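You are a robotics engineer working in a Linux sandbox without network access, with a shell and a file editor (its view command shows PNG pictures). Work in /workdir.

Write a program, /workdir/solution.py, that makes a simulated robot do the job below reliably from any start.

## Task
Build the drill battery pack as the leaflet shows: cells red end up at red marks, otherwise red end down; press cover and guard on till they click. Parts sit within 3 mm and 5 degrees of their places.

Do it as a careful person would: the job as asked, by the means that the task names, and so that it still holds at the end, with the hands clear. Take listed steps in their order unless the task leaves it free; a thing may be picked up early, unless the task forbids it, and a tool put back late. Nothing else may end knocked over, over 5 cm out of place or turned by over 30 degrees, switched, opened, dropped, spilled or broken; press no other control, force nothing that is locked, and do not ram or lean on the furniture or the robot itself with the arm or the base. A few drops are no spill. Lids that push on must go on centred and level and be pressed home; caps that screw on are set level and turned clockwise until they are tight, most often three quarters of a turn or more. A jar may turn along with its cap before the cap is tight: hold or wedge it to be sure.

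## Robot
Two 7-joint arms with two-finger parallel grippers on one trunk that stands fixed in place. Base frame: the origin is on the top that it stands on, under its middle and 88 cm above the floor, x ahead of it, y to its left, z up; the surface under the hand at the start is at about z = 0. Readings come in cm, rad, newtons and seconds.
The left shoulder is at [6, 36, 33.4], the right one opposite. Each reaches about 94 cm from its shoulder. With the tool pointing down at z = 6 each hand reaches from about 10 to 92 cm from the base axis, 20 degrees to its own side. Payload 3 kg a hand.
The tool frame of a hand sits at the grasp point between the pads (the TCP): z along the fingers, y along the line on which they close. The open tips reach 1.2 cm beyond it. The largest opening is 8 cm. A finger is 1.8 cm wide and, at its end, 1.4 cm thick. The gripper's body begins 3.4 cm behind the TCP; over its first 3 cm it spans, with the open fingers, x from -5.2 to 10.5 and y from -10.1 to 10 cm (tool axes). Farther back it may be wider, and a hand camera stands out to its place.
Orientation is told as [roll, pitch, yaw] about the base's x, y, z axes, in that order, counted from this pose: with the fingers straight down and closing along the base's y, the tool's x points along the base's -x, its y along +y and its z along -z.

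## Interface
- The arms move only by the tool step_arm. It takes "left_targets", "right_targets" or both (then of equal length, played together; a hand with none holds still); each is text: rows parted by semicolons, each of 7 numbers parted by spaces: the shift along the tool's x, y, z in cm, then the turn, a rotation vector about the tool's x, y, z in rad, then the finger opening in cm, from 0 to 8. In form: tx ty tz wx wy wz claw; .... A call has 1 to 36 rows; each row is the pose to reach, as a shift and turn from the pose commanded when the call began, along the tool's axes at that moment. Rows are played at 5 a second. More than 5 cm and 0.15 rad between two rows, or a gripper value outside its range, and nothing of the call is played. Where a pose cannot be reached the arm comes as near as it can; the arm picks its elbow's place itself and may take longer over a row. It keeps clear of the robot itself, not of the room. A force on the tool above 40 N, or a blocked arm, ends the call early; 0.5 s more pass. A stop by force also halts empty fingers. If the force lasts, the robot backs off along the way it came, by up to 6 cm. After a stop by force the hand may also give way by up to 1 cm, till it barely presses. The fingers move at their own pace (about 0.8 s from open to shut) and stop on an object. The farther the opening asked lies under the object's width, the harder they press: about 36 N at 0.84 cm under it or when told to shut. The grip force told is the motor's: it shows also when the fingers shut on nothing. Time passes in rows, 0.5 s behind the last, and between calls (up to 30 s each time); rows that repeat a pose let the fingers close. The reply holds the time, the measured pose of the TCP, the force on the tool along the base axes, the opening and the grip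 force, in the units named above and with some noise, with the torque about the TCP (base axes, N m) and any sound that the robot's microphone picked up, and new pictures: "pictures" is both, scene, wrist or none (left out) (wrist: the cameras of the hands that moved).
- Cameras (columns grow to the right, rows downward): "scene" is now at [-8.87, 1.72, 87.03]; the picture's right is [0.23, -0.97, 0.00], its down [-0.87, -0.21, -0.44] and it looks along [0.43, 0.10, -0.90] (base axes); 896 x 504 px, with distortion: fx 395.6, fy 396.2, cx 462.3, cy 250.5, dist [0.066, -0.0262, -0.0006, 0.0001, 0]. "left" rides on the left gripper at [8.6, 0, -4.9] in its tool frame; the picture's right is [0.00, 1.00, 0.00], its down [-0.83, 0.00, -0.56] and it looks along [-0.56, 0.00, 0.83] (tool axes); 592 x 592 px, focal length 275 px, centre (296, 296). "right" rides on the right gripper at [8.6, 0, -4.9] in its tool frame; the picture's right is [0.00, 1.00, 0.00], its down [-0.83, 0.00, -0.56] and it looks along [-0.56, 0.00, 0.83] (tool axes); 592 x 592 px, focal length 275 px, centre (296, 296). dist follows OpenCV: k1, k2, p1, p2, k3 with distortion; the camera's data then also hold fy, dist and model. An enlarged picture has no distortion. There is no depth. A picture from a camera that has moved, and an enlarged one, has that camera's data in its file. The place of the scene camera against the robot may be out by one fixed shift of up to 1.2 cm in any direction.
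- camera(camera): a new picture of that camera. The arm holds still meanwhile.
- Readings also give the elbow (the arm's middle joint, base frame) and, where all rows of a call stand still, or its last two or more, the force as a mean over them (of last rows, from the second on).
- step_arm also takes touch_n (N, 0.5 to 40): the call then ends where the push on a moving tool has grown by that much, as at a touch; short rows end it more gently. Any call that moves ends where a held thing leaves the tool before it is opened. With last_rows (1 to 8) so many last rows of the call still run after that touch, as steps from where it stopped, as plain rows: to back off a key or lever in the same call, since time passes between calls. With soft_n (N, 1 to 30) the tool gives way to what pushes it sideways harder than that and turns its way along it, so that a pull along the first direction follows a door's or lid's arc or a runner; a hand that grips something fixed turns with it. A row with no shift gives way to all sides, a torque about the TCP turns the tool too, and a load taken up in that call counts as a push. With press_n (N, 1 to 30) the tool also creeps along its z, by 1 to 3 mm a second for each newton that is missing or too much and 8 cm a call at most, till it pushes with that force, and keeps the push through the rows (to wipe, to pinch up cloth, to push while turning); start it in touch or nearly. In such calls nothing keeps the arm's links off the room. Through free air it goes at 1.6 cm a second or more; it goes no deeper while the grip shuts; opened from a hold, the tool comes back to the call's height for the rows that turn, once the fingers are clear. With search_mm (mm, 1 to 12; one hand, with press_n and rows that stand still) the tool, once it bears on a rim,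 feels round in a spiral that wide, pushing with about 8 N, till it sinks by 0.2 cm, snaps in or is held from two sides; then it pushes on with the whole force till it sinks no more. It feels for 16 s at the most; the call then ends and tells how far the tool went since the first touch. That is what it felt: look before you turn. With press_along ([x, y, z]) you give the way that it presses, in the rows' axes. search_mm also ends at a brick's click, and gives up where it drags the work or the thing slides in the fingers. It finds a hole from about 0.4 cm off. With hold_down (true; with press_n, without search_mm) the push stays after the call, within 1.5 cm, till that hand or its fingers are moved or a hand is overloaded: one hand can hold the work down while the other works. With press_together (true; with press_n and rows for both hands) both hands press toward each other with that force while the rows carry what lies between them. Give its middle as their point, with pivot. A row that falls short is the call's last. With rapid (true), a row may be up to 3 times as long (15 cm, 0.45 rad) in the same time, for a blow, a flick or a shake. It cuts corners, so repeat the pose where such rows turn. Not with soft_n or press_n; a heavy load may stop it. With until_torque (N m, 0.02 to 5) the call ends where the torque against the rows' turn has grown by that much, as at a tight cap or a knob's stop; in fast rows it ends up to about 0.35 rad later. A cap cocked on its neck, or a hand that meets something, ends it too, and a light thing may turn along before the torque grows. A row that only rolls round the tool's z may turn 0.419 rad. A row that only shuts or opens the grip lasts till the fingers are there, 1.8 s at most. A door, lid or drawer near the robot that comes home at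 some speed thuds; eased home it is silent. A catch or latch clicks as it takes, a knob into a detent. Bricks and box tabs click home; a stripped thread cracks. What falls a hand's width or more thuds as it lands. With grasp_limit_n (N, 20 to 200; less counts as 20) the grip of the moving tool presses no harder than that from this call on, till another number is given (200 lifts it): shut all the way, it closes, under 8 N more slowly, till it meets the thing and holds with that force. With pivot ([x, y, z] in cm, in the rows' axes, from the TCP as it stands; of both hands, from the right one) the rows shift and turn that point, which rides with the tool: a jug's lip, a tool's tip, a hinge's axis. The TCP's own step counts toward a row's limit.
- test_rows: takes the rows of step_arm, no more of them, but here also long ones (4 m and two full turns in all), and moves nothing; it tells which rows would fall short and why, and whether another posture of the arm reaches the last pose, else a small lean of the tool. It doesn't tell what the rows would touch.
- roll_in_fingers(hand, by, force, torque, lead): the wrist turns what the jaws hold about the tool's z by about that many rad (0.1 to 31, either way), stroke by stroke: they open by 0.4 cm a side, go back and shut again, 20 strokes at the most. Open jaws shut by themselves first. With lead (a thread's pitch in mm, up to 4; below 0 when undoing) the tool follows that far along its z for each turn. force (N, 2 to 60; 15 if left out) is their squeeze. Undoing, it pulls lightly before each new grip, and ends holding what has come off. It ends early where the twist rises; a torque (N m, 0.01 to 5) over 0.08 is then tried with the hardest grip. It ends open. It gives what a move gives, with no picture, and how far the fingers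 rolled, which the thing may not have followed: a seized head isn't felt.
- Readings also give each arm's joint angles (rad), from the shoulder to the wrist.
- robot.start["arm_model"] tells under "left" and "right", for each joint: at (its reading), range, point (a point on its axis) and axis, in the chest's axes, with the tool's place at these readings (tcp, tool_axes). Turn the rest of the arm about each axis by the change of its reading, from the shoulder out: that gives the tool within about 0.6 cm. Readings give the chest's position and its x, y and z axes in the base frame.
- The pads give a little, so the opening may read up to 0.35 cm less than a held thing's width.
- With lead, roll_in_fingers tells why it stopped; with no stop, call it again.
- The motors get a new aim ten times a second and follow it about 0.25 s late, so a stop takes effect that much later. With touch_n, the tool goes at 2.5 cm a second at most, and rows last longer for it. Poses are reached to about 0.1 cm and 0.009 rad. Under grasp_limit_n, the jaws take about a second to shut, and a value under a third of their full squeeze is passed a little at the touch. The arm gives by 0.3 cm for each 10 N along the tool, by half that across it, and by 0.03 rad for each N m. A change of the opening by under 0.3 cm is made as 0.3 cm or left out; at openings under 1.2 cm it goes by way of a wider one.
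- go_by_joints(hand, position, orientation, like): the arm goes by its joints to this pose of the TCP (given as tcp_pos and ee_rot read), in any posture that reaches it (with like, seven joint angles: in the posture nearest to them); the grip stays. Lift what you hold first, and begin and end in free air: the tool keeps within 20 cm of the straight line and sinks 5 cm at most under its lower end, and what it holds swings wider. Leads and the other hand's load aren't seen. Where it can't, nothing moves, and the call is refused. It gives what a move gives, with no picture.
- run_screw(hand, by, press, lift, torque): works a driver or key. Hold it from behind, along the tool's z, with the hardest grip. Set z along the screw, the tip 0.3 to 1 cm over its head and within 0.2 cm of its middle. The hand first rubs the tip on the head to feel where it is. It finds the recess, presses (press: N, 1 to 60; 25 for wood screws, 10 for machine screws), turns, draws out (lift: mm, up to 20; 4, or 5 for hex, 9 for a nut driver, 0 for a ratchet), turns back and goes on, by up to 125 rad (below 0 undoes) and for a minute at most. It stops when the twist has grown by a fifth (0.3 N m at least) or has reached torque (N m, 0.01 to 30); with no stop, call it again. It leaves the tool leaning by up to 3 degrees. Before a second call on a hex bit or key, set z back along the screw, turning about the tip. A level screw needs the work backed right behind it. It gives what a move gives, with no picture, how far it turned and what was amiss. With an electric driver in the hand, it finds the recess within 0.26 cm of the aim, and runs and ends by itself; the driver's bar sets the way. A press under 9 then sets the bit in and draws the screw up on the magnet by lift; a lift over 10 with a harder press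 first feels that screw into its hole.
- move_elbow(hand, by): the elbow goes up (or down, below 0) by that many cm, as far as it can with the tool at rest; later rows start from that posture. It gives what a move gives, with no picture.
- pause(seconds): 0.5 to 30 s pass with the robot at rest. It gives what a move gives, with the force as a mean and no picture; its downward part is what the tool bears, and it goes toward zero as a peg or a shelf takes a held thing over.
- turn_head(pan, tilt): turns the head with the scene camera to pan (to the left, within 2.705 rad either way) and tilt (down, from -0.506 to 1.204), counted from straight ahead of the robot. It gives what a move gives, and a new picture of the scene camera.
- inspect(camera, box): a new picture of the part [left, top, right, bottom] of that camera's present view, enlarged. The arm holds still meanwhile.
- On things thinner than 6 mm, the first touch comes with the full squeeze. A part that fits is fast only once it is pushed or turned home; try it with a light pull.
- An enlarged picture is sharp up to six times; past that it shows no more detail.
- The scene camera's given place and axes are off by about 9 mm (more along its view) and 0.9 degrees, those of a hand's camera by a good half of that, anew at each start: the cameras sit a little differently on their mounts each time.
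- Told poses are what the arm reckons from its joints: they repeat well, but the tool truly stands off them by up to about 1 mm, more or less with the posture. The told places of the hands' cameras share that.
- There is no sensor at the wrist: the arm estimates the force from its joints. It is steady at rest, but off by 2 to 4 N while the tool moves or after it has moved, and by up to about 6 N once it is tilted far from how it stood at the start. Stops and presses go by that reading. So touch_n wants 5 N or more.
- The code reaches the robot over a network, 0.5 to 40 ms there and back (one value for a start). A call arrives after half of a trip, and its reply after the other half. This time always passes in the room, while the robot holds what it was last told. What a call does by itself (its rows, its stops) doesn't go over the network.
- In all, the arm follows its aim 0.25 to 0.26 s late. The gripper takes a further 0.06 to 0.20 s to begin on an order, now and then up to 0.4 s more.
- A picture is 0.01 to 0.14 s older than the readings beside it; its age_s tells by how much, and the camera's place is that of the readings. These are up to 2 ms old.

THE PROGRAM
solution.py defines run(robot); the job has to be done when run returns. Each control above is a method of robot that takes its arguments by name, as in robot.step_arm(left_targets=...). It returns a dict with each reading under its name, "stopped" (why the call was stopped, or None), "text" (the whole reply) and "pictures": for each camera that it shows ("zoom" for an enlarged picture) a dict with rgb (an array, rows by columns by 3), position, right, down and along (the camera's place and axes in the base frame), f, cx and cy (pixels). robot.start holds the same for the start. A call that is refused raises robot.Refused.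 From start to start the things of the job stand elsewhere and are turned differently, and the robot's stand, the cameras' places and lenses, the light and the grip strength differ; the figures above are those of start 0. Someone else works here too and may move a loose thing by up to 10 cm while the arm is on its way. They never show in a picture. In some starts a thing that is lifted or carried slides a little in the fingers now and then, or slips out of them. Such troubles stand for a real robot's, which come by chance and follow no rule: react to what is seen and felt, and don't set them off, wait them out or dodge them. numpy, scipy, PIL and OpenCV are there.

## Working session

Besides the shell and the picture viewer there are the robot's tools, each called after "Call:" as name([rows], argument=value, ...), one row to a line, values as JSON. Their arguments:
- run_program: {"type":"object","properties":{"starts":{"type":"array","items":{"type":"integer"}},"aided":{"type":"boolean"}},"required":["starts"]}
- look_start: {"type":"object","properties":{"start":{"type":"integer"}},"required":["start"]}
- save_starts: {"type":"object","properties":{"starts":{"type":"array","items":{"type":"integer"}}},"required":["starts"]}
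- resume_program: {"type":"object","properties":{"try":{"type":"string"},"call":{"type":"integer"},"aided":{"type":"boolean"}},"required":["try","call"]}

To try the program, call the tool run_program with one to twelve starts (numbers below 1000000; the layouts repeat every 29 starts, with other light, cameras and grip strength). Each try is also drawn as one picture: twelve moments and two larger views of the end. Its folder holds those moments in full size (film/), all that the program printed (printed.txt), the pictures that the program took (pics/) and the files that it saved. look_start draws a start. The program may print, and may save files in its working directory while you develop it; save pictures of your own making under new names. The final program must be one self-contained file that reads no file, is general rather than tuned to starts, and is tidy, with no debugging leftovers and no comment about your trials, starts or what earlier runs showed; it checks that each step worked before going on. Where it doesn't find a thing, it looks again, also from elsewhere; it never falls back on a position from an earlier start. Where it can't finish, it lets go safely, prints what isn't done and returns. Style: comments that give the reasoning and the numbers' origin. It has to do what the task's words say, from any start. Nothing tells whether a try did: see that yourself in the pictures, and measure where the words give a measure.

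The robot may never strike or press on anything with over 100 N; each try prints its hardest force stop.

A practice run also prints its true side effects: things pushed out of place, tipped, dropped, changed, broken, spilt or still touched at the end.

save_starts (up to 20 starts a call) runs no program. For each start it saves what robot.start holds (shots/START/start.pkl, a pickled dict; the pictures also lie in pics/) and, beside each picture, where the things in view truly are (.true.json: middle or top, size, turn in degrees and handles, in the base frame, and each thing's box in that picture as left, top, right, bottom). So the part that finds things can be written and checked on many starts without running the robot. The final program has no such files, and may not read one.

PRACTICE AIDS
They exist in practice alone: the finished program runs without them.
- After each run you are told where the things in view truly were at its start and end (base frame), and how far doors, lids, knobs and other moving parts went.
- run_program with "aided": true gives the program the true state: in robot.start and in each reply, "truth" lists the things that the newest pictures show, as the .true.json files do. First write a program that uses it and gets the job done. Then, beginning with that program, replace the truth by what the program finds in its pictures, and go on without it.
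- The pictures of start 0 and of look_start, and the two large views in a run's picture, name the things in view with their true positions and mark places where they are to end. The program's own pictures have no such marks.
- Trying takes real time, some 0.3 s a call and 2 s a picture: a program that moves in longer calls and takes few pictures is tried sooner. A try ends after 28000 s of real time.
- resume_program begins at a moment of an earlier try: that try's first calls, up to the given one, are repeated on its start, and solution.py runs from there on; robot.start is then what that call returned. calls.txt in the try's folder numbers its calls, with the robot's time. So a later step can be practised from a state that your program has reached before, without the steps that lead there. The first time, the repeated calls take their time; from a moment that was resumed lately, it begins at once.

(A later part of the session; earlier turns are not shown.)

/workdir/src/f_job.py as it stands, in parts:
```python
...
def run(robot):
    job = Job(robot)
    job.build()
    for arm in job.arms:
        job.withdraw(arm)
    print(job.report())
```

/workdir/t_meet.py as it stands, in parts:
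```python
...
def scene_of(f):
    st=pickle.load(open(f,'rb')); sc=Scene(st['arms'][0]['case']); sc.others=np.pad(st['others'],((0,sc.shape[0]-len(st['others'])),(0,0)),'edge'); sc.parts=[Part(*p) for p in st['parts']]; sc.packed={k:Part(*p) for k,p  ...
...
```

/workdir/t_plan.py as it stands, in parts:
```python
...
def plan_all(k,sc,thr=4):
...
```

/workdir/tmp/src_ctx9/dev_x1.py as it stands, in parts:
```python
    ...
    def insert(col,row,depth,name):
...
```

```bash
cd /workdir && cat src/f_job.py | sed -n 330,660p
```

```text
        arm.load, arm.hold, arm.first_hold = part, hold, hold

    def draw_out(self, arm):
        """Takes the load out sideways where it cannot go straight up."""
        raised = shift(z=BOARD_TOP + 0.3) @ arm.aim
        move = sidestep(raised, arm.hold, arm.load.kind, Chart(self.scene, [arm.load]))
        if move.any() and not self.glide(arm, raised, shift(*move) @ raised, pace=0.5, touch_n=TOUCH):
            raise Trouble(f'the {arm.load.kind} touched something on its way out')

    def let_go(self, arm, retreat, gap):
        part, arm.load = arm.load, None
        part.frame = arm.tool @ arm.hold.frame
        arm.set_grip(max(arm.hold.width, arm.opening) + gap)
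        if not arm.glide(retreat, pace=2):
            raise Lost(f'the {arm.side} hand did not get clear of the {part.kind}')

    def hand_over(self, giver):
        """Passes a part to the other hand, which takes it by its free end."""
        taker, part = self.other(giver), giver.load
        for give, take in meetings(giver, taker, Chart(self.scene, [part]))[:8]:
            try:
                self.park(taker)
                self.travel(giver, give.tool, give.joints)
                self.travel(taker, take.tool @ shift(z=-7), take.joints)
                break
            except Lost:
                raise
            except Trouble:
                continue
        else:
            raise Trouble('the hands cannot meet')
        taker.grip = take.hold.opening
        if not (self.glide(giver, give.tool) and taker.glide(take.tool @ shift(z=-5), hold=1)):
            raise Trouble('the hands did not meet')
        planned = give.tool @ giver.hold.frame
        if not self.find_held(taker, giver):
            taker.glide(take.tool @ shift(z=-7))
            raise Trouble(f'the {part.kind} cannot be made out in the {giver.side} hand')
        tool = giver.tool @ giver.hold.frame @ inverse(planned) @ take.tool
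        try:
            if not taker.glide(tool @ shift(z=-3), tool, pace=0.6, hold=1, touch_n=TOUCH):
                raise Trouble('the taking hand touched something')
            self.grasp(taker, part, take.hold)
        except Trouble:
            taker.glide(tool @ shift(z=-7))
            raise
        self.let_go(giver, giver.aim @ shift(z=-7), WIDE)
        self.park(giver)

    def stand_for(self, arm, goals):
        """The best stand for setting the load down at one of the goals."""
        # The last 0.3 cm are left to touch, so fingertips that come a little low are no obstacle.
        stand = best_stand(arm, arm.hold, shift(z=0.3) @ np.array(goals), arm.hold.width + NARROW / 2, Chart(self.scene, [arm.load]))
        if not stand.arm:
            raise Trouble(f'the {arm.side} hand has no room to set the {arm.load.kind} down')
        return stand._replace(tool=shift(z=-0.3) @ stand.tool)

    def hover(self, arm, above):
        if not self.glide(arm, at_height(above, max(arm.aim[2, 3], above[2, 3])), above):
            raise Trouble(f'the {arm.side} hand did not get the {arm.load.kind} above its place')

    def bring_above(self, arm, goals):
        """Carries the load over the best of the goals and returns the tool's pose for setting it exactly there."""
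        kind, trim = arm.load.kind, arm.case @ inverse(self.scene.case)     # each arm has its own small errors of place
        self.park(self.other(arm))
        stand = self.stand_for(arm, goals)
        self.travel(arm, shift(z=HOVERS[kind]) @ stand.tool, stand.joints)
        for _ in range(3):                              # a part that hangs loosely tips again when it is righted
            self.hover(arm, shift(z=HOVERS[kind]) @ trim @ stand.tool)
            if not self.find_held(arm, arm):
                raise Trouble(f'the {kind} cannot be made out in the {arm.side} hand')
            seat = stand.tool @ stand.hold.frame
            tool = seat @ inverse(arm.hold.frame)
            change = length(between(stand.tool, tool) * (1, 1, 1, 8, 8, 8))
            if change > 0.3:                            # more than the chart's margins cover
                stand = self.stand_for(arm, [seat])
            if change < 0.6:
                return trim @ tool
        raise Trouble(f'the {kind} does not stay put in the {arm.side} hand')

    def lower(self, arm, tool):
        """Lowers the load to a pose of the tool, or until it touches; returns how far above it stopped."""
        self.glide(arm, at_height(tool, arm.aim[2, 3] - 0.5), shift(z=-0.15) @ tool, pace=0.45, touch_n=TOUCH)
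        return arm.tool[2, 3] - tool[2, 3]

    def set_aside(self, arm, goals):
        """Sets the load down on bare wood, by touch."""
        part = arm.load
        self.park(self.other(arm))
        try:
            stand = self.stand_for(arm, goals)
        except Trouble:                                 # it has slid into an awkward hold, and the wood will right it
            arm.hold = arm.first_hold
            stand = self.stand_for(arm, goals)
        self.travel(arm, shift(z=5) @ stand.tool, stand.joints)
        self.hover(arm, shift(z=5) @ stand.tool)
        if self.lower(arm, stand.tool) > 2.5:           # more than any slide accounts for
            raise Lost(f'the {part.kind} met something before it was down')
        self.let_go(arm, shift(z=5) @ arm.aim, WIDE)
        part.frame = stand.tool @ arm.hold.frame
        if part.kind == 'guard' and part.frame[2, 2] > 0:
            spot = part.frame[:2, 3]
            part.frame = shift(*spot, BOARD_TOP * self.scene.inside(BOARD, spot)) @ turn(z=heading(part.frame))

    def seats(self, step):
        """The poses of a part that finish a step."""
        case = self.scene.case
        if step in self.red_up:
            column, row = step
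            return spun(case @ shift(column * PITCH, row * ROW, SEATS['cell']) @ turn(x=0 if self.red_up[step] else PI), 4)
        if step == 'guard':
            return spun(case @ shift(TOWER_X, 0, SEATS[step]), 2)
        return [case @ shift(z=SEATS[step])]

    def fit_in(self, arm, step):
        """Lowers the load into its seat by touch, feeling for the way in where it catches."""
        part, clicks = arm.load, arm.clicks
        for _ in range(3):
            tool = self.bring_above(arm, self.seats(step))
            if self.lower(arm, tool) > CAUGHT[part.kind]:
                arm.push(10, 3, search_mm=3)
                self.check_load(arm)
            if arm.tool[2, 3] - tool[2, 3] < CAUGHT[part.kind]:
                break
        else:
            raise Trouble(f'the {part.kind} does not go in')
        fast = step in ('cover', 'guard') and self.press_home(arm, clicks)
        self.let_go(arm, at_height(arm.aim, max(CLEAR, arm.aim[2, 3] + 6)), NARROW)
        if part.kind != 'cell' and not fast:            # the cells are looked at together
            self.confirm(arm, part)
        self.scene.parts.remove(part)
        self.scene.packed[step] = Part(part.kind, self.seats(step)[0])
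        if step in ('cover', 'guard') and not fast:
            self.unclicked.append(step)
            self.press_on_top(step)

    def press_home(self, arm, clicks):
        """Presses harder and harder until there is one more click than so many; returns whether there is."""
        for force in (20, 30, 30):
            if arm.clicks == clicks:
                arm.push(force, 8)
        if arm.clicks == clicks:                        # 30 N is the most to be asked for; each further mm adds 3 N
            arm.glide(shift(z=-0.25) @ arm.aim, pace=0.05, hold=3)
        arm.push(3, 8)                                  # else the hand would spring down when it lets go
        return arm.clicks > clicks

    def press_on_top(self, kind):
        """Presses a part home with shut fingertips, which cannot slide along it as a grip can."""
        x, top = (-1, COVER_TOP) if kind == 'cover' else (0, GUARD_TOP)     # beside the cover's chimney
        spot = self.scene.packed[kind].frame @ tool_pose((x, 0, top + TIP + 3))
        chart = Chart(self.scene)
        stand = min((best_stand(arm, Hold(np.eye(4), 0, 0, 0), spun(spot, 4), 0, chart) for arm in self.arms),
                    key=lambda each: each.cost)
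        if not stand.arm:
            raise Trouble(f'no hand can press on the {kind}')
        arm, clicks = stand.arm, stand.arm.clicks
        self.park(self.other(arm))
        self.travel(arm, stand.tool, stand.joints)
        arm.set_grip(0)
        fast = arm.glide(stand.tool) and self.lower(arm, shift(z=-3) @ stand.tool) < 1.5 and self.press_home(arm, clicks)
        arm.glide(shift(z=3) @ stand.tool)
        if not fast:
            raise Trouble(f'the {kind} does not click')
        self.unclicked.remove(kind)

    def confirm(self, arm, part):
        """Looks whether a part that has been let go sits at its place, rather than on a pin or a rim."""
        seat, view = arm.case @ inverse(self.scene.case) @ self.seats(part.kind)[0], arm.look()
        frame, share = seat, 0.0
        for rise, lean in ((0, 0), (1, 0), (0.5, 0.07), (0.5, -0.07), (2, 0)):
            if share < 0.7:
                fit = fit_part([view], part.kind, seat @ shift(z=rise) @ turn(y=lean), [0.3, 0.3, 0.3, 0.05, 0.05, 0.05],
                               (0.6, 0.3, 0.15, 0.1))
                frame, share = max((frame, share), fit, key=lambda each: each[1])
        if share < 0.5 and shown([view], apply(seat, probes(part.kind, -0.3)), SHAPES[part.kind][0][5]) < 0.3:
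            raise Lost(f'the {part.kind} is not on the pack')
        if share > 0.6 and length(between(seat, frame) * (1, 1, 1, 5, 5, 5)) > CAUGHT[part.kind] + 0.15:
            part.frame = frame
            raise Trouble(f'the {part.kind} sits askew')

    # -- the steps

    def fetch(self, route):
        """Takes a route's part into the hand that is to set it down, and returns that arm."""
        _, part, pick, place = route
        self.avoid.append((pick.arm.side, pick.tool))
        self.grasp(pick.arm, part, self.reach(part, pick))
        self.draw_out(pick.arm)
        if place.arm is not pick.arm:
            self.hand_over(pick.arm)
        self.avoid.pop()
        return place.arm

    def plan(self, scene, parts, step, limit=WORST_COST):
        """The best route for a step, or None; and the free spots, if it first leads to one of those.

        Only the guard is easier to take for such a detour, as any grip will do for it then.
        """
        direct = best_route(self.arms, scene, parts, self.seats(step), self.avoid, limit)
        limit = (direct.cost if direct else limit) - DETOUR_COST
        if limit > 0 and (step == 'guard' or not direct):
            spots = free_spots(self.arms, scene, parts[0])
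            aside = best_route(self.arms, scene, parts, spots, self.avoid, limit, exact=False)
            if aside:
                return aside._replace(cost=aside.cost + DETOUR_COST), spots
        return direct, None

    def plan_shove(self, parts, step):
        """The shove that opens the best route for a step, or None."""
        best, limit = None, WORST_COST
        for part in parts:
            frame = part.frame
            for stand, move in shoves(self.arms, self.scene, part, self.avoid):
                part.frame = shift(*move) @ frame
                route, _ = self.plan(self.scene, [part], step, limit - stand.cost)
                part.frame = frame
                if route:
                    best, limit = (part, stand, move), stand.cost + route.cost
        return best

    def move_out(self, part, spots, limit=WORST_COST):
        """Takes a part to one of the spots, if that costs less than the limit."""
        route = best_route(self.arms, self.scene, [part], spots, self.avoid, limit, exact=False)
        if route:
            self.set_aside(self.fetch(route), spots)

    def free_tucked(self):
        """Moves out what lies under something, for the hand needs the room over the empty case to draw it back."""
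        chart = Chart(self.scene, self.scene.parts)
        for part in self.scene.parts:
            points = apply(part.frame, skin(part.kind, 0.8))
            if headroom(points, points[:, 2].max() + 2, chart) < 3 and not self.scene.inside(JIG, part.frame[:3, 3]):
                self.move_out(part, free_spots(self.arms, self.scene, part, anyhow=True))

    def free_guard(self):
        """Moves the guard to an open spot beforehand, if the covered pack would stand in the hand's way."""
        for guard in [part for part in self.scene.parts if part.kind == 'guard']:
            later = copy(self.scene)
            later.packed = {**later.packed, 'cover': Part('cover', self.seats('cover')[0])}
            spots = free_spots(self.arms, later, guard)
            later.parts = [guard]
            route, _ = self.plan(later, [guard], 'guard')
            self.move_out(guard, spots, (route.cost if route else WORST_COST) - DETOUR_COST - 1)    # it has to gain something

    def do(self, step):
        """Puts one part into the pack. One that lies awkwardly is first shoved aside or set down better."""
        kind = 'cell' if step in self.red_up else step
        for _ in range(5):
            parts = [part for part in self.scene.parts if part.kind == kind]
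            if not parts:
                raise Lost(f'there is no {kind} to be seen')
            parts = [part for part in parts if self.scene.inside(JIG, part.frame[:3, 3], -1)] or parts  # those are in the way
            route, spots = self.plan(self.scene, parts, step)
            shove = not route and self.plan_shove(parts, step)      # the last resort, for the part may turn instead of moving
            if shove:
                self.shove(*shove)
            elif not route:
                raise Lost(f'no hand can take the {kind}')
            elif spots:
                self.set_aside(self.fetch(route), spots)
            else:
                return self.fit_in(self.fetch(route), step)
        raise Trouble(f'the {kind} cannot be brought to the pack')

    def steps_left(self):
        """The leaflet's steps that are not done: back row, front row, plate, cover, guard."""
        back = int(np.sign(self.scene.case[0, 1]))      # the row that is farther from the robot
        steps = [(column, row) for row in (back, -back) for column in range(-2, 3)] + ['plate', 'cover', 'guard']
        return [step for step in steps if step not in self.scene.packed]

    def build(self):
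        """Works through the steps. After a trouble, what is held is put down and what is lost is looked for."""
        failures, lost = 0, False
        for _ in range(60):                             # the 13 steps, with plenty of repeats
            try:
                if not self.scene:
                    self.survey(2 * failures)
                for arm in self.arms:
                    if arm.load:
                        self.set_aside(arm, free_spots(self.arms, self.scene, arm.load, anyhow=True))
                if lost:
                    self.look_again(failures)
                    lost = False
                if not self.scene.packed and failures < 4:
                    self.free_tucked()
                if self.steps_left()[0] == 'plate':
                    if self.check_cells() or self.steps_left()[0] != 'plate':
                        raise Lost('a cell is not in its pocket as marked')
                    if failures < 4:
                        self.free_guard()
                self.do(self.steps_left()[0])
                failures = 0
            except (Trouble, self.robot.Refused) as trouble:
                failures, lost = failures + 1, bool(self.scene) and (lost or isinstance(trouble, Lost))
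                print(f'Trouble: {trouble}.')
            if failures == 8 or self.scene and not self.steps_left():
                break

    def withdraw(self, arm):
        """Leaves the hand empty and clear. A part that is still held goes down on whatever is under it."""
        try:
            if arm.load:
                start = arm.aim
                self.lower(arm, at_height(start, TIP))
                self.let_go(arm, start, WIDE)
            self.park(arm)
        except (Trouble, self.robot.Refused) as trouble:
            print(f'Trouble: {trouble}.')

    def report(self):
        if not self.scene:
            return 'Not done: the whole pack.'
        left = self.steps_left()
        cells = sum(step in self.red_up for step in left)
        missing = ([f'{cells} of the cells'] * (cells > 0) + [f'the {step}' for step in left[cells:]]
                   + [f"the {kind}'s click" for kind in self.unclicked])
        return f"Not done: {', '.join(missing)}." if missing else 'The pack is built.'


def run(robot):
    job = Job(robot)
    job.build()
    for arm in job.arms:
        job.withdraw(arm)
    print(job.report())
```

```bash
cd /workdir; cat tmp/plan_a.txt; echo ------; cat tmp/plan_b.txt; top -bn1 | head -12
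```

```text
0 211s
   -- 0s
   4.1 cell (43,17) R c0.5 tilt0.65 yaw133 -> R c1.9 tilt0.65 yaw0 [4s]
   4.6 cell (39,45) L c1.1 tilt0.25 yaw75 -> L c3.3 tilt0.25 yaw-90 [2s]
   15.0 cell (47,39 lying) L c6.8 tilt0.08 yaw158 gap2.6 -> R c1.5 tilt0.00 yaw90 meet 12 0.6 [6s]
   18.2 cell (32,51 lying) L c8.5 tilt0.41 yaw108 gap2.6 -> R c1.8 tilt0.00 yaw90 meet 17 0.9 [11s]
   -- 93s
   9.9 guard (42,5) R c3.9 tilt0.45 yaw141 -> R c0.2 tilt0.45 yaw0 [70s]
     aside at [33.6 -8.5  0.9] z [ 0. -0.  1.]
2 180s
   11.2 cell (46,15 lying) R c3.9 tilt0.40 yaw-2 gap8.0 -> R c0.4 tilt0.40 yaw60 SIDE [-3.3 -1.4  0. ] [48s]
     aside at [38.  12.5  2. ] z [0.5  0.87 0.  ]
   -- 0s
   9.3 cell (47,46 lying) L c2.8 tilt0.25 yaw23 gap2.6 -> R c0.9 tilt0.00 yaw90 meet 15 1.1 [5s]
   7.7 cell (29,45) L c2.0 tilt0.65 yaw-32 -> R c1.5 tilt0.00 yaw90 meet 15 1.7 [2s]
   7.8 cell (38,12 lying) R c1.4 tilt0.26 yaw59 -> L c2.6 tilt0.00 yaw-90 meet 7 1.3 [2s]
   -- 43s
   7.1 guard (24,41) L c4.7 tilt0.65 yaw18 -> L c0.8 tilt0.65 yaw-0 [55s]
1 55s
   -- 0s
   -- 15s
   4.8 guard (21,29) R c1.7 tilt0.45 yaw-178 -> R c2.3 tilt0.45 yaw-180 [17s]
3 99s
   13.3 guard (44,14 lying) R c5.8 tilt0.45 yaw14 gap2.6 -> R c1.3 tilt0.45 yaw-150 SIDE [-2.2  0.9  0. ] [63s]
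     aside at [24.8 -1.   0.9] z [-0. -0.  1.]
   -- 0s
   5.1 cell (32,45) L c1.6 tilt0.45 yaw-14 -> L c2.7 tilt0.45 yaw-90 [1s]
   -- 6s
5 98s
   -- 0s
   6.8 cell (28,44) L c2.4 tilt0.65 yaw-30 -> L c2.7 tilt0.65 yaw-90 [1s]
   -- 36s
   7.0 guard (44,44 lying) L c2.3 tilt0.23 yaw15 -> L c0.5 tilt0.53 yaw-180 [39s]
     aside at [ 33.6 -10.    0.9] z [0. 0. 1.]
6 61s
   -- 0s
   6.8 cell (29,46) L c2.2 tilt0.65 yaw-43 -> L c2.8 tilt0.65 yaw-90 [1s]
   -- 23s
   5.9 guard (43,21) R c1.8 tilt0.65 yaw177 -> R c1.0 tilt0.65 yaw-180 [19s]
7 40s
   -- 0s
   -- 12s
   6.4 plate (20,-15) R c5.0 tilt0.42 yaw66 -> R c0.6 tilt0.45 yaw180 [3s]
   4.2 guard (24,17) R c1.8 tilt0.00 yaw92 -> R c0.0 tilt0.00 yaw-0 [14s]
8 83s
   13.8 cell (29,47 lying) R c4.8 tilt0.45 yaw79 gap8.0 -> L c0.1 tilt0.00 yaw-60 meet 16 1.3 [54s]
     aside at [24.8 -9.   3. ] z [0. 0. 1.]
   -- 0s
   -- 4s
   4.1 plate (22,-16) R c2.8 tilt0.45 yaw50 -> R c0.4 tilt0.45 yaw-180 [3s]
9 45s
   -- 0s
   6.6 cell (32,45) L c1.7 tilt0.45 yaw-16 -> R c1.5 tilt0.00 yaw90 meet 31 1.7 [2s]
   8.9 cell (38,51 lying) L c3.1 tilt0.17 yaw85 -> R c2.0 tilt0.00 yaw90 meet 7 1.1 [3s]
   -- 8s
   4.4 plate (21,-11) R c2.5 tilt0.59 yaw54 -> R c0.2 tilt0.65 yaw90 [3s]
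   4.7 guard (43,39 lying) L c1.0 tilt0.11 yaw-1 -> L c0.2 tilt0.35 yaw-120 [9s]
     aside at [32.2 -8.5  0.9] z [0. 0. 1.]
10 61s
   -- 0s
   7.7 cell (46,13 lying) R c1.9 tilt0.36 yaw1 -> L c0.1 tilt0.00 yaw-120 meet 9 1.3 [29s]
     aside at [46.9 25.   2.1] z [0. 0. 1.]
   -- 5s
11 49s
   -- 0s
   9.9 cell (35,47 lying) R c3.5 tilt0.45 yaw89 -> L c1.1 tilt0.00 yaw-90 meet 12 1.3 [5s]
   -- 8s
   4.0 guard (36,1) L c1.6 tilt0.25 yaw-8 -> L c0.8 tilt0.25 yaw-90 [17s]
------
27 204s
   -- 0s
   5.1 cell (32,45) L c1.7 tilt0.45 yaw-16 -> L c2.6 tilt0.45 yaw-90 [1s]
   -- 104s
   13.0 guard (19,28 lying) R c5.7 tilt0.45 yaw170 gap2.6 -> R c0.5 tilt0.45 yaw120 [73s]
     aside at [32.2 -8.6  0.9] z [-0.  0.  1.]
28 250s
   -- 0s
   5.0 cell (32,45) L c3.8 tilt0.25 yaw-14 -> L c1.0 tilt0.25 yaw-90 [1s]
   -- 135s
   17.4 guard (21,31 lying) R c6.2 tilt0.53 yaw-162 gap2.6 -> R c0.7 tilt0.53 yaw120 [90s]
     aside at [36.6 -5.5  0.9] z [ 0. -0.  1.]
2 149s
   11.5 cell (46,15 lying) R c3.8 tilt0.36 yaw-1 gap8.0 -> R c1.1 tilt0.36 yaw60 SIDE [-3.3 -1.4  0. ] [43s]
     aside at [38.  15.5  2. ] z [0.5  0.87 0.  ]
   -- 0s
   10.3 cell (38,16 lying) L c3.0 tilt0.00 yaw37 gap2.6 -> R c1.8 tilt0.00 yaw90 meet 6 1.3 [5s]
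   6.8 cell (29,45) L c2.0 tilt0.65 yaw-30 -> R c0.6 tilt0.00 yaw90 meet 18 1.7 [2s]
   9.5 cell (47,46 lying) L c2.9 tilt0.15 yaw23 gap2.6 -> R c1.0 tilt0.00 yaw90 meet 16 1.1 [2s]
   -- 33s
   6.5 guard (24,41) L c4.0 tilt0.65 yaw18 -> L c0.8 tilt0.65 yaw0 [40s]
26 189s
   11.4 cell (45,15 lying) R c3.8 tilt0.37 yaw2 gap8.0 -> R c1.3 tilt0.36 yaw0 SIDE [-3.6  0.   0. ] [52s]
     aside at [36.5  9.5  2. ] z [1. 0. 0.]
   -- 0s
   6.6 guard (23,26) R c2.7 tilt0.25 yaw146 gap2.6 -> R c0.6 tilt0.25 yaw30 [109s]
     aside at [46.8 33.5  0. ] z [ 0. -0.  1.]
   -- 0s
2 128s
   12.9 cell (46,15 lying) R c3.8 tilt0.36 yaw-1 gap8.0 -> R c2.5 tilt0.36 yaw0 SIDE [-3.3 -1.4  0. ] [42s]
     aside at [36.6 11.1  2. ] z [1. 0. 0.]
   -- 0s
   6.8 cell (29,45) L c1.1 tilt0.65 yaw-1 -> R c1.5 tilt0.00 yaw90 meet 19 1.6 [2s]
   10.2 cell (47,46 lying) L c2.7 tilt0.25 yaw23 gap2.6 -> R c1.9 tilt0.00 yaw90 meet 14 1.1 [2s]
   -- 30s
   6.3 guard (24,41) L c4.0 tilt0.65 yaw18 -> L c0.7 tilt0.65 yaw0 [26s]
top - 19:34:25 up 12:48,  0 users,  load average: 2.12, 2.07, 1.61
Tasks: 87 total, 3 running, 84 sleep, 0 d-sleep, 0 stopped, 0 zombie
%Cpu(s):100.0 us,  0.0 sy,  0.0 ni,  0.0 id,  0.0 wa,  0.0 hi,  0.0 si,  0.0 st 
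MiB Mem :   3984.7 total,   3157.8 free,    595.8 used,    465.6 buff/cache     
MiB Swap:      0.0 total,      0.0 free,      0.0 used.   3389.0 avail Mem 

  PID USER      PR  NI    VIRT    RES    SHR S  %CPU  %MEM     TIME+ COMMAND
14395 agent     20   0  578116 176976  55644 R  97.5   4.3  18:16.96 python3.13
14396 agent     20   0  570476 169212  55584 R  97.5   4.1  17:59.37 python3.13
14588 agent     20   0    8484   5568   3312 R   4.9   0.1   0:00.01 top
    1 root      10 -10   69396  15508   9984 S   0.0   0.4   3:37.39 process_a+
    2 root      20   0       0      0      0 S   0.0   0.0   0:00.02 kthreadd
```

```bash
cd /workdir && ls -t tmp/*.txt | head -20; grep -n "class Chart" -A48 src/c_scene.py
```

```text
tmp/plan_a.txt
tmp/plan_b.txt
tmp/time_a.txt
tmp/time_b.txt
tmp/p2.txt
tmp/p1.txt
tmp/f1.txt
tmp/f2.txt
tmp/p0.txt
tmp/self.txt
tmp/o2.txt
tmp/o1.txt
288:class Chart:
289-    """The heights of everything on the bench, widened by a few margins.
290-
291-    Nothing counts as open underneath, so a pose that is clear can be reached straight from above.
292-    """
293-
294-    MARGINS = (0.15, 0.3, 0.6, 1.2, 2.1)
295-
296-    def __init__(self, scene, lifted=()):
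297-        self.grain, heights = scene.GRAIN, scene.others.copy()
298-        for fitting in (BOARD, TRAY, JIG):
299-            heights = np.maximum(heights, np.float32(fitting[2] * scene.inside(fitting, scene.places)))
300-        self.shape = heights.shape
301-        for part in [Part('case', scene.case), *scene.packed.values(), *(part for part in scene.parts if part not in lifted)]:
302-            points = apply(part.frame, skin(part.kind, 0.1))
303-            np.maximum.at(heights.reshape(-1), self.index(points), np.float32(points[:, 2]))
304-        self.layers = []
305-        for more in np.diff(self.MARGINS, prepend=0):
306-            size = 2 * int(round(more / self.grain)) + 1
307-            heights = cv2.dilate(heights, cv2.getStructuringElement(cv2.MORPH_ELLIPSE, (size, size)))
308-            self.layers.append(heights.reshape(-1))
309-
310-    def index(self, points):
311-        cells = np.int32((points[..., :2] - CORNER) / self.grain + 0.5)
312-        return np.clip(cells[..., 0], 0, self.shape[0] - 1) * self.shape[1] + np.clip(cells[..., 1], 0, self.shape[1] - 1)
313-
314-    def room(self, points, headroom=0.8):
315-        """How many of the margins each set of points keeps: sideways, and times headroom upward."""
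316-        index = self.index(points)
317-        return sum((points[..., 2] - layer[index]).min(-1) > 0.1 + headroom * margin
318-                   for layer, margin in zip(self.layers, self.MARGINS))
```

```bash
cd /workdir && cat t_meet.py t_why2.py; diff bak/src_run039/e_plan.py src/e_plan.py; diff bak/src_run039/d_arm.py src/d_arm.py
```

```text
from sv import *
class Rb: pass
def arms_for(k):
    r=Rb(); r.start=pickle.load(open(f'shots/{k%29}/start.pkl','rb')); return Arm(r,'right'),Arm(r,'left')
def scene_of(f):
    st=pickle.load(open(f,'rb')); sc=Scene(st['arms'][0]['case']); sc.others=np.pad(st['others'],((0,sc.shape[0]-len(st['others'])),(0,0)),'edge'); sc.parts=[Part(*p) for p in st['parts']]; sc.packed={k:Part(*p) for k,p in st['done'].items()}; return sc
if __name__=='__main__':
  R,L=arms_for(17); sc=scene_of('runs/016_start17/state039.pkl')
  print(L.low,L.high,R.low,R.high)
  L.hold=cell_hold(False); L.aim=tool_pose((41.8,43.5,4.7),np.radians(-106))
  hub=tool_pose((34,16.2,38)); q0=L.posture(hub)
  for g,t in meetings(L,R,Chart(sc))[:8]:
    path=np.linspace(q0,g.joints,20); T=L.forward(path)[0]
    print('%.1f %.1f'%(g.cost,t.cost),g.joints.round(1),t.joints.round(1),'x',g.tool[:3,0].round(1),'z',g.tool[:3,2].round(1),'minz %.1f'%T[:,2,3].min(),Rotation.from_matrix(g.tool[:3,:3]@DOWN).as_euler('xyz').round(2))
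# t_why2.py K x y : best options for the part near x,y, with the room of each piece of the hand
from t_plan import *
N=np.cumsum([0]+[len(block((-1.9, 1.9), (-10.1, 10.1), (-3.4, -3.4), 0.8))])
def pieces():
    P=HAND_POINTS; cam=(P[:,0]>3.3)&(P[:,2]>-10); box=(P[:,0]<-1.95)&(abs(P[:,1])<1.7)&(P[:,2]>-8.1)&(P[:,0]!=-2.4)&(P[:,0]!=-3.2); fl=P[:,2]<-10.1
    return dict(cam=P[cam],box=P[box],flange=P[fl],body=P[~cam&~box&~fl])
def why(sc,part,arms,top=14):
    ch=Chart(sc); rows=[]; PC=pieces()
    for h in holds(part):
        fr,ex=alike(part,h); tools=np.array(fr)@inverse(h.frame)
        f=ch.room(apply_all(tools,finger_points(h.opening)),0); R={n:ch.room(apply_all(tools,p)) for n,p in PC.items()}
        for k in range(len(tools)):
            r=[int(R[n][k]) for n in PC]
            rows.append((h.cost+ex[k]+min(FINGER_COSTS[f[k]],20)+min(HAND_COSTS[min(r)],20)+10*sum(x==0 for x in r),h,tools[k],f[k],r,ex[k]))
    rows.sort(key=lambda r:r[0]); n=0
    for c,h,t,f,r,ex in rows[:400]:
        out=[]
        for a in arms:
            j=a.posture(t); out.append('%s crowd %.1f strain %s link %s'%(a.side[0],a.crowding(t[None])[0],None if j is None else round(float(a.strain(j[None])[0]),1),None if j is None else ch.room(a.link_points(j[None]))[0]))
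        if t[2,2]>0: continue
        print('%.1f hold %.1f+%.1f gap %.1f'%(c,h.cost,ex,h.gap),t[:3,3].round(1),'z',t[:3,2].round(2),'x',t[:3,0].round(1),'fing',f,dict(zip(PC,r)),' | '.join(out)); n+=1
        if n>=top: break
if __name__=='__main__':
    k=sys.argv[1]; sc=scene_of(f'tmp/st/start{k}/state.pkl' if k.isdigit() else k); x,y=map(float,sys.argv[2:4]); arms=arms_for(int(k if k.isdigit() else k.split('start')[1].split('/')[0]))
    part=min(sc.parts,key=lambda p:length(p.frame[:2,3]-(x,y)))
    if len(sys.argv)>4: sc.parts=[part]
    why(sc,part,arms)
146,155c146,148
<         joints = arm.posture(tools[k], chart=chart)
<         if joints is None:
<             continue
<         # Close to the shoulder, the way straight up can be harder on the arm than the pose itself.
<         line = [joints]
<         for rise, tool in ((7, tools[k]), (14, tools[k]), (25, arm.porch(tools[k]))) if span[k] < 35 else ():
<             line.append(None if line[-1] is None else arm.posture(shift(z=rise) @ tool, line[-1]))
<         cost = costs[k] + (np.inf if line[-1] is None else arm.strain(np.array(line)).max())
<         if cost < min(best.cost, limit):
<             best = Stand(cost, arm, hold, tools[k], joints)
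---
>         strain, joints = arm.descent(tools[k], chart, min(best.cost, limit) - costs[k])
>         if joints is not None:
>             best = Stand(costs[k] + strain, arm, hold, tools[k], joints)
221,225c214
<     if part.kind == 'guard':
<         ways = spun(shift(*(part.frame @ middle('guard'))[:3, 3]) @ turn(z=heading(scene.case)), 12)
<     elif part.kind == 'cell' and not part.upright:      # it rolls across its axis
<         ways = spun(shift(*part.frame[:3, 3]) @ turn(z=np.arctan2(part.frame[1, 2], part.frame[0, 2])), 2)
<     else:
---
>     if part.kind in ('plate', 'cover') or part.kind == 'cell' and part.upright:
228c217
<     for way in ways:                                    # the push goes along its y
---
>     for way in spun(shift(*(part.frame @ middle(part.kind))[:3, 3]) @ turn(z=heading(scene.case)), 12):    # the push goes along its y
296c285
<             for frame in spun(shift(*spot) @ axes, {'cell': 8, 'guard': 4}.get(part.kind, 2))]
---
>             for frame in spun(shift(*spot) @ axes, 12 if part.kind in ('cell', 'guard') else 2)]
133a134,149
>     def descent(self, goal, chart, limit):
>         """The strain of coming straight down to a pose and a posture from which to begin, if that stays under the limit.
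> 
>         The way can be harder on the arm than its end. The arm follows it with the least motion, so
>         it cannot be counted on to flip its wrist over, or to turn any joint by over 0.8 rad in 7 cm.
>         """
>         above = [shift(z=rise) @ tool for rise, tool in ((7, goal), (14, goal), (25, self.porch(goal)))]
>         line = [self.posture(goal, self.posture(above[0]), chart)]
>         for tool in above[:3 if goal[2, 3] < 20 else 1]:
>             if line[-1] is not None and self.strain(np.array(line)).max() < limit:
>                 line.append(self.posture(tool, line[-1]))
>         if line[-1] is None:
>             return np.inf, None
>         strain = self.strain(np.array(line)).max() + (3 * max(abs(np.diff(line, axis=0)).max(initial=0) - 0.8, 0)) ** 2
>         return strain, line[len(line) // 2] if strain < limit else None
> 
135,136c151,152
<         """Points under and beside the wrist and the forearm, for a batch of postures."""
<         _, pivots, axes = self.forward(joints)
---
>         """Points under and beside the wrist, the housing behind the hand and the forearm, for a batch of postures."""
>         tools, pivots, axes = self.forward(joints)
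138c154,155
<         middles = [flange, wrist, wrist + 6 * axes[:, 5], wrist - 6 * axes[:, 5]] + [wrist + k * (elbow - wrist) for k in (0.25, 0.5)]
---
>         middles = [flange, flange - 12 * tools[:, :3, 2], wrist, wrist + 6 * axes[:, 5], wrist - 6 * axes[:, 5]]
>         middles += [wrist + share * (elbow - wrist) for share in (0.25, 0.5, 0.75)]
185,188d201
<     def raise_elbow(self):
<         self.note(self.robot.move_elbow(hand=self.side, by=30))
<         self.aim = self.tool
< 
202a216,226
> 
>     def untwist(self):
>         """Undoes the twist that straight moves may wind into the upper arm, and that no ordinary swing takes out.
> 
>         With the upper arm upright, joints 1 and 3 can turn against each other while the hand hangs
>         almost still, 40 above the middle of the bench.
>         """
>         twist, roll = self.joints[[2, 6]]
>         for joints in ((0.8 - twist, 0, twist, 1.9, 0, 1.24, roll), (0.8, -0.3, 0, 2.2, 0, 1.24, roll)) if abs(twist) > 1.5 else ():
>             joints = np.clip(joints, self.low + 0.1, self.high - 0.1)
>             self.swing(self.forward(joints[None])[0][0], joints)
```

```bash
cd /workdir && cat tmp/p1.txt | head -60; python t_why2.py 0 32 51 only
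```

```text
15 72s
   -- 0s
   7.1 cell (29,44) L c1.0 tilt0.65 yaw-37 -> R c1.9 tilt0.00 yaw-90 meet 22 1.6 [2s]
   7.5 cell (46,42 lying) L c1.6 tilt0.08 yaw-1 -> R c2.2 tilt0.00 yaw-90 meet 8 0.8 [1s]
   7.0 guard (23,28) R c4.3 tilt0.45 yaw-76 -> R c1.9 tilt0.45 yaw-180 [53s]
     aside at [46.8 35.1  0. ] z [-0.  0.  1.]
   -- 0s
4 67s
   -- 0s
   5.4 cell (32,45) L c1.1 tilt0.65 yaw-63 -> L c2.6 tilt0.65 yaw-90 [1s]
   8.4 guard (35,18) L c2.5 tilt0.25 yaw-37 -> L c0.4 tilt0.25 yaw180 [53s]
     aside at [48.4 33.4  0. ] z [ 0. -0.  1.]
   -- 0s
11 28s
   -- 0s
   9.7 cell (34,47 lying) R c3.5 tilt0.45 yaw90 -> L c0.9 tilt0.00 yaw-90 meet 15 1.2 [3s]
   -- 7s
   4.6 guard (36,1) R c3.6 tilt0.25 yaw-9 -> R c0.7 tilt0.25 yaw90 [7s]
12 54s
   -- 0s
   4.5 cell (42,17) R c1.2 tilt0.20 yaw-2 -> R c1.1 tilt0.20 yaw-90 [1s]
   4.6 guard (36,19) L c1.9 tilt0.00 yaw-20 -> L c0.3 tilt0.00 yaw-0 [37s]
     aside at [48.3 33.5  0. ] z [0. 0. 1.]
   -- 0s
16 15s
   -- 0s
   6.7 cell (32,45) L c1.5 tilt0.45 yaw-50 -> R c1.9 tilt0.00 yaw-90 meet 15 1.7 [1s]
   6.4 cell (30,49) L c2.1 tilt0.65 yaw-43 -> L c2.6 tilt0.65 yaw-90 [1s]
   -- 2s
17 65s
   -- 0s
   8.2 cell (28,47) L c4.0 tilt0.65 yaw-47 -> L c2.5 tilt0.65 yaw-90 [1s]
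   -- 35s
   9.0 guard (37,6) R c1.6 tilt0.25 yaw150 gap8.0 -> R c0.1 tilt0.25 yaw0 [17s]
     aside at [ 39.4 -10.    0.9] z [0. 0. 1.]
26 65s
   11.3 cell (45,15 lying) R c4.6 tilt0.33 yaw2 gap8.0 -> R c0.5 tilt0.32 yaw0 SIDE [-3.6  0.   0. ] [23s]
     aside at [36.5  9.5  2. ] z [1. 0. 0.]
   -- 0s
   7.0 cell (32,45) L c1.0 tilt0.65 yaw-61 -> R c1.9 tilt0.00 yaw-90 meet 23 1.7 [1s]
   7.7 guard (23,26) R c1.8 tilt0.25 yaw158 gap8.0 -> R c1.6 tilt0.25 yaw0 [32s]
     aside at [46.8 33.5  0. ] z [-0. -0.  1.]
   -- 0s
1.1 hold 0.2+0.0 gap 1.4 [31.5 49.2  1.7] z [ 0.01  0.31 -0.95] x [-0.  -0.9 -0.3] fing 2 {'cam': 4, 'box': 4, 'flange': 4, 'body': 5} r crowd 6.3 strain None link None | l crowd 15.6 strain 4.2 link 4
1.2 hold 0.3+0.0 gap 1.4 [31.5 49.2  1.7] z [ 0.02  0.35 -0.94] x [-0.  -0.9 -0.4] fing 2 {'cam': 4, 'box': 4, 'flange': 4, 'body': 5} r crowd 5.6 strain None link None | l crowd 16.8 strain 4.5 link 4
1.7 hold 0.8+0.0 gap 1.4 [31.5 48.9  1.7] z [ 0.01  0.31 -0.95] x [-0.  -0.9 -0.3] fing 2 {'cam': 4, 'box': 4, 'flange': 4, 'body': 5} r crowd 6.0 strain None link None | l crowd 16.0 strain 4.2 link 4
1.8 hold 0.9+0.0 gap 1.4 [31.5 48.9  1.7] z [ 0.02  0.35 -0.94] x [-0.  -0.9 -0.4] fing 2 {'cam': 4, 'box': 4, 'flange': 4, 'body': 5} r crowd 5.3 strain None link None | l crowd 17.3 strain 4.5 link 4
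1.9 hold 0.3+0.0 gap 1.4 [31.5 49.2  1.7] z [ 0.02  0.39 -0.92] x [-0.  -0.9 -0.4] fing 2 {'cam': 3, 'box': 4, 'flange': 5, 'body': 5} r crowd 4.9 strain None link None | l crowd 18.0 strain 4.7 link 4
2.3 hold 1.4+0.0 gap 1.4 [31.5 49.2  2. ] z [ 0.01  0.31 -0.95] x [-0.  -0.9 -0.3] fing 2 {'cam': 5, 'box': 4, 'flange': 4, 'body': 5} r crowd 6.3 strain None link None | l crowd 15.6 strain 4.1 link 4
2.3 hold 1.4+0.0 gap 1.4 [31.5 49.2  2. ] z [-0.06  0.32 -0.95] x [-0.1 -0.9 -0.3] fing 2 {'cam': 5, 'box': 4, 'flange': 4, 'body': 5} r crowd 1.4 strain None link None | l crowd 8.4 strain 0.6 link 4
2.3 hold 1.4+0.0 gap 1.4 [31.5 48.6  1.7] z [ 0.01  0.31 -0.95] x [-0.  -0.9 -0.3] fing 2 {'cam': 4, 'box': 4, 'flange': 4, 'body': 5} r crowd 5.8 strain None link None | l crowd 16.5 strain 4.3 link 4
2.4 hold 1.5+0.0 gap 1.4 [31.4 48.6  1.7] z [ 0.02  0.35 -0.94] x [-0.  -0.9 -0.4] fing 2 {'cam': 4, 'box': 4, 'flange': 5, 'body': 5} r crowd 5.1 strain None link None | l crowd 17.7 strain 4.5 link 4
2.4 hold 1.5+0.0 gap 1.4 [31.5 49.2  2. ] z [ 0.02  0.35 -0.94] x [-0.  -0.9 -0.4] fing 2 {'cam': 4, 'box': 4, 'flange': 4, 'body': 5} r crowd 5.6 strain None link None | l crowd 16.8 strain 4.4 link 4
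2.4 hold 1.5+0.0 gap 1.4 [31.5 49.2  2. ] z [-0.06  0.36 -0.93] x [-0.1 -0.9 -0.4] fing 2 {'cam': 4, 'box': 4, 'flange': 5, 'body': 5} r crowd 1.0 strain None link None | l crowd 9.4 strain 0.8 link 5
2.4 hold 1.5+0.0 gap 1.4 [31.4 49.2  2. ] z [ 0.09  0.35 -0.93] x [-0.  -0.9 -0.4] fing 2 {'cam': 4, 'box': 4, 'flange': 4, 'body': 5} r crowd 13.7 strain None link None | l crowd 26.4 strain None link None
2.4 hold 1.5+0.0 gap 1.4 [31.5 49.2  2. ] z [ 0.02  0.39 -0.92] x [-0.  -0.9 -0.4] fing 2 {'cam': 4, 'box': 4, 'flange': 5, 'body': 5} r crowd 4.9 strain None link None | l crowd 18.0 strain 4.6 link 4
2.4 hold 1.5+0.0 gap 1.4 [31.5 49.2  2. ] z [-0.06  0.39 -0.92] x [-0.1 -0.9 -0.4] fing 2 {'cam': 4, 'box': 4, 'flange': 5, 'body': 5} r crowd 0.8 strain None link None | l crowd 10.3 strain 0.9 link 5
```

```bash
cd /workdir && kill -- -$(cat /tmp/bash_jobs.1000/f35f6647b4d2/pid); cat src/a_base.py; cat > tmp/prof.py <<'E'
import sys; sys.path.insert(0,'/workdir')
from t_plan import *
import cProfile,pstats
sc=scene_of('tmp/st/start30/state.pkl')
cProfile.run('plan_all(30,sc)','tmp/prof.out')
pstats.Stats('tmp/prof.out').sort_stats('cumtime').print_stats(28)
E
python tmp/prof.py | cut -c1-150
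```

```text
"""Build the drill battery pack: back row, front row, link plate, cover, guard.

Lengths are in cm and angles in rad; a pose is a 4 x 4 matrix in the base frame.
All measuring is done with the hand cameras, which are first calibrated on the case.
"""
from collections import namedtuple
from copy import copy
from functools import lru_cache
from itertools import product

import cv2
import numpy as np
from scipy import ndimage
from scipy.optimize import least_squares
from scipy.spatial import cKDTree
from scipy.spatial.transform import Rotation

PI = np.pi

# Sizes of the parts, measured by fitting outlines to calibrated pictures. "Half" sizes run from
# the middle. A part's frame lies in the middle of its underside, with x along its length and
# pointing to the end with the tower. The case's frame lies in its top face, the cell's in its
# middle with z pointing to the red end.
BOARD_TOP = 0.9                     # the job board's thickness; the bench is z = 0
CASE_TOP, CASE_HALF = 3.3, (8.2, 3.8)
PITCH, ROW, POCKET_HALF = 2.64, 2.07, 1.17
MARK_HALF = (1.14, 0.863)           # a red and a white mark together
PIN_X, PIN_TOP = 7.1, 3.3
CELL_R, CELL_HALF, BEVEL = 1.1, 2.15, 0.1
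BAND, CONTACT_R = 1.29, (0.88, 0.45)  # where the red starts; the contacts on the green and the red end
PLATE_HALF, PLATE_THICK = (7.7, 3.4), 0.3
TOWER_X, TOWER_HALF, TOWER_TOP = 2.6, (1.3, 1.1), 4.5
COVER_HALF, COVER_TOP = (8.55, 4.15), 5.0
CHIMNEY_HALF, CHIMNEY_BORE, CHIMNEY_TOP = (1.7, 1.5), (1.4, 1.2), 7.2
GUARD_HALF, GUARD_TOP = (1.7, 1.5), 1.5

# Each part as upright prisms: middle (x), half size, corner radius, bottom, top, colour.
SHAPES = {
    'cell': [(0, (CELL_R, CELL_R), CELL_R, -CELL_HALF, CELL_HALF, 'cell')],
    'plate': [(0, PLATE_HALF, 0.43, 0, PLATE_THICK, 'blue'), (TOWER_X, TOWER_HALF, 0.05, PLATE_THICK, TOWER_TOP, 'dark')],
    'cover': [(0, COVER_HALF, 0.52, 0, COVER_TOP, 'red'), (TOWER_X, CHIMNEY_HALF, 0.05, COVER_TOP, CHIMNEY_TOP, 'red')],
    'guard': [(0, GUARD_HALF, 0.28, 0, GUARD_TOP, 'yellow')],
    'case': [(0, (8.5, 4.1), 0.4, -2.4, -1.1, 'dark'), (0, CASE_HALF, 0.4, -1.1, 0, 'dark')]
            + [(x, (0.3, 0.3), 0.3, 0, PIN_TOP, 'dark') for x in (-PIN_X, PIN_X)],
}
# The fittings in the case's frame: x range, y range and top above the bench.
BOARD = ((-34.5, 34.5), (-7.1, 15.2), BOARD_TOP)
TRAY = ((-33.8, -9.0), (2.6, 12.8), 1.45)
JIG = ((-9.9, 9.9), (-5.4, 5.4), 2.1)
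CASE = ((-8.2, 8.2), (-3.8, 3.8), CASE_TOP)

# The hand, from the robot's data sheet.
TIP = 1.2                           # the fingertips reach this far beyond the TCP
DOWN = np.diag([-1.0, 1.0, -1.0])   # the tool's axes at roll, pitch, yaw = 0
CAMERA_PLACE = np.array([8.6, 0.0, -4.9])
CAMERA_AXES = Rotation.from_matrix([[0, -0.8267, -0.5627], [1, 0, 0], [0, -0.5627, 0.8267]]).as_matrix()


class Trouble(Exception):
    """A step did not work out; the text says which."""


# ---------------------------------------------------------------- geometry

def pose(place=(0, 0, 0), axes=np.eye(3)):
    result = np.eye(4)
    result[:3, :3], result[:3, 3] = axes, place
    return result


def shift(x=0.0, y=0.0, z=0.0):
    return pose((x, y, z))


def turn(x=0.0, y=0.0, z=0.0):
    return pose(axes=Rotation.from_rotvec([x, y, z]).as_matrix())


def step(six):
    """The pose made of a shift and a rotation vector."""
    return pose(six[:3], cv2.Rodrigues(np.array(six[3:6], float))[0])


def between(start, end):
    """The shift and rotation vector from one pose to another, along the first one's axes."""
    change = inverse(start) @ end
    return np.r_[change[:3, 3], Rotation.from_matrix(change[:3, :3]).as_rotvec()]


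def spun(frame, count):
    return [frame @ turn(z=2 * PI * k / count) for k in range(count)]


def spins(axis, angles):
    return Rotation.from_rotvec(np.outer(np.nan_to_num(angles), axis))


def inverse(frame):
    return pose(-frame[:3, :3].T @ frame[:3, 3], frame[:3, :3].T)


def apply(frame, points):
    return np.asarray(points, float) @ frame[:3, :3].T + frame[:3, 3]


def apply_all(frames, points):
    return points @ frames[:, :3, :3].transpose(0, 2, 1) + frames[:, None, :3, 3]


def unit(vector):
    return vector / np.maximum(np.linalg.norm(vector, axis=-1, keepdims=True), 1e-9)


def length(vector):
    return float(np.linalg.norm(vector))


def heading(frame):
    return float(np.arctan2(frame[1, 0], frame[0, 0]))


def tool_pose(place, yaw=0.0, pitch=0.0):
    return shift(*place) @ turn(z=yaw) @ turn(y=pitch) @ pose(axes=DOWN)


def at_height(frame, z):
    return shift(z=z - frame[2, 3]) @ frame


def block(xs, ys, zs, gap=0.6):
    """Points that fill the box with these ranges, no farther apart than gap."""
    axes = [np.linspace(low, high, int(np.ceil(abs(high - low) / gap)) + 1) for low, high in (xs, ys, zs)]
    return np.stack(np.meshgrid(*axes, indexing='ij'), -1).reshape(-1, 3)

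1 52s
   -- 0s
   -- 14s
   4.8 guard (21,29) R c1.7 tilt0.45 yaw-178 -> R c2.3 tilt0.45 yaw-180 [18s]
Sun Dec 27 19:36:59 2026    tmp/prof.out

         8630321 function calls (8630313 primitive calls) in 51.908 seconds

   Ordered by: cumulative time
   List reduced from 314 to 28 due to restriction <28>

   ncalls  tottime  percall  cumtime  percall filename:lineno(function)
        1    0.000    0.000   51.911   51.911 {built-in method builtins.exec}
        1    0.000    0.000   51.911   51.911 <string>:1(<module>)
        1    0.000    0.000   51.910   51.910 /workdir/t_plan.py:6(plan_all)
     1418    0.165    0.000   47.442    0.033 <string>:1160(best_stand)
       14    0.003    0.000   44.851    3.204 <string>:523(plan)
     1454    0.101    0.000   44.653    0.031 <string>:927(descent)
       17    0.049    0.003   44.113    2.595 <string>:1206(best_route)
     5695    0.239    0.000   43.894    0.008 <string>:919(posture)
     5695   25.198    0.004   39.995    0.007 <string>:857(postures)
       13    0.001    0.000   37.852    2.912 <string>:574(do)
      932    0.012    0.000   34.836    0.037 <string>:1213(place_for)
        1    0.001    0.001   13.644   13.644 <string>:564(free_guard)
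       13    0.001    0.000    6.318    0.486 /workdir/t_plan.py:10(fetch)
        1    0.006    0.006    5.316    5.316 <string>:1274(meetings)
    11390    0.817    0.000    4.635    0.000 <string>:810(two_turns)
    45560    1.723    0.000    4.298    0.000 <string>:94(spins)
    34170    0.887    0.000    4.111    0.000 <string>:805(angle_about)
       35    0.313    0.009    3.116    0.089 <string>:771(__init__)
     4119    0.030    0.000    3.068    0.001 <string>:789(room)
     1395    0.022    0.000    2.081    0.001 <string>:1136(stand_costs)
     4137    0.074    0.000    2.075    0.001 {built-in method builtins.sum}
    24714    1.826    0.000    2.001    0.000 <string>:792(<genexpr>)
   135562    1.499    0.000    1.499    0.000 {method 'reduce' of 'numpy.ufunc' objects}
```

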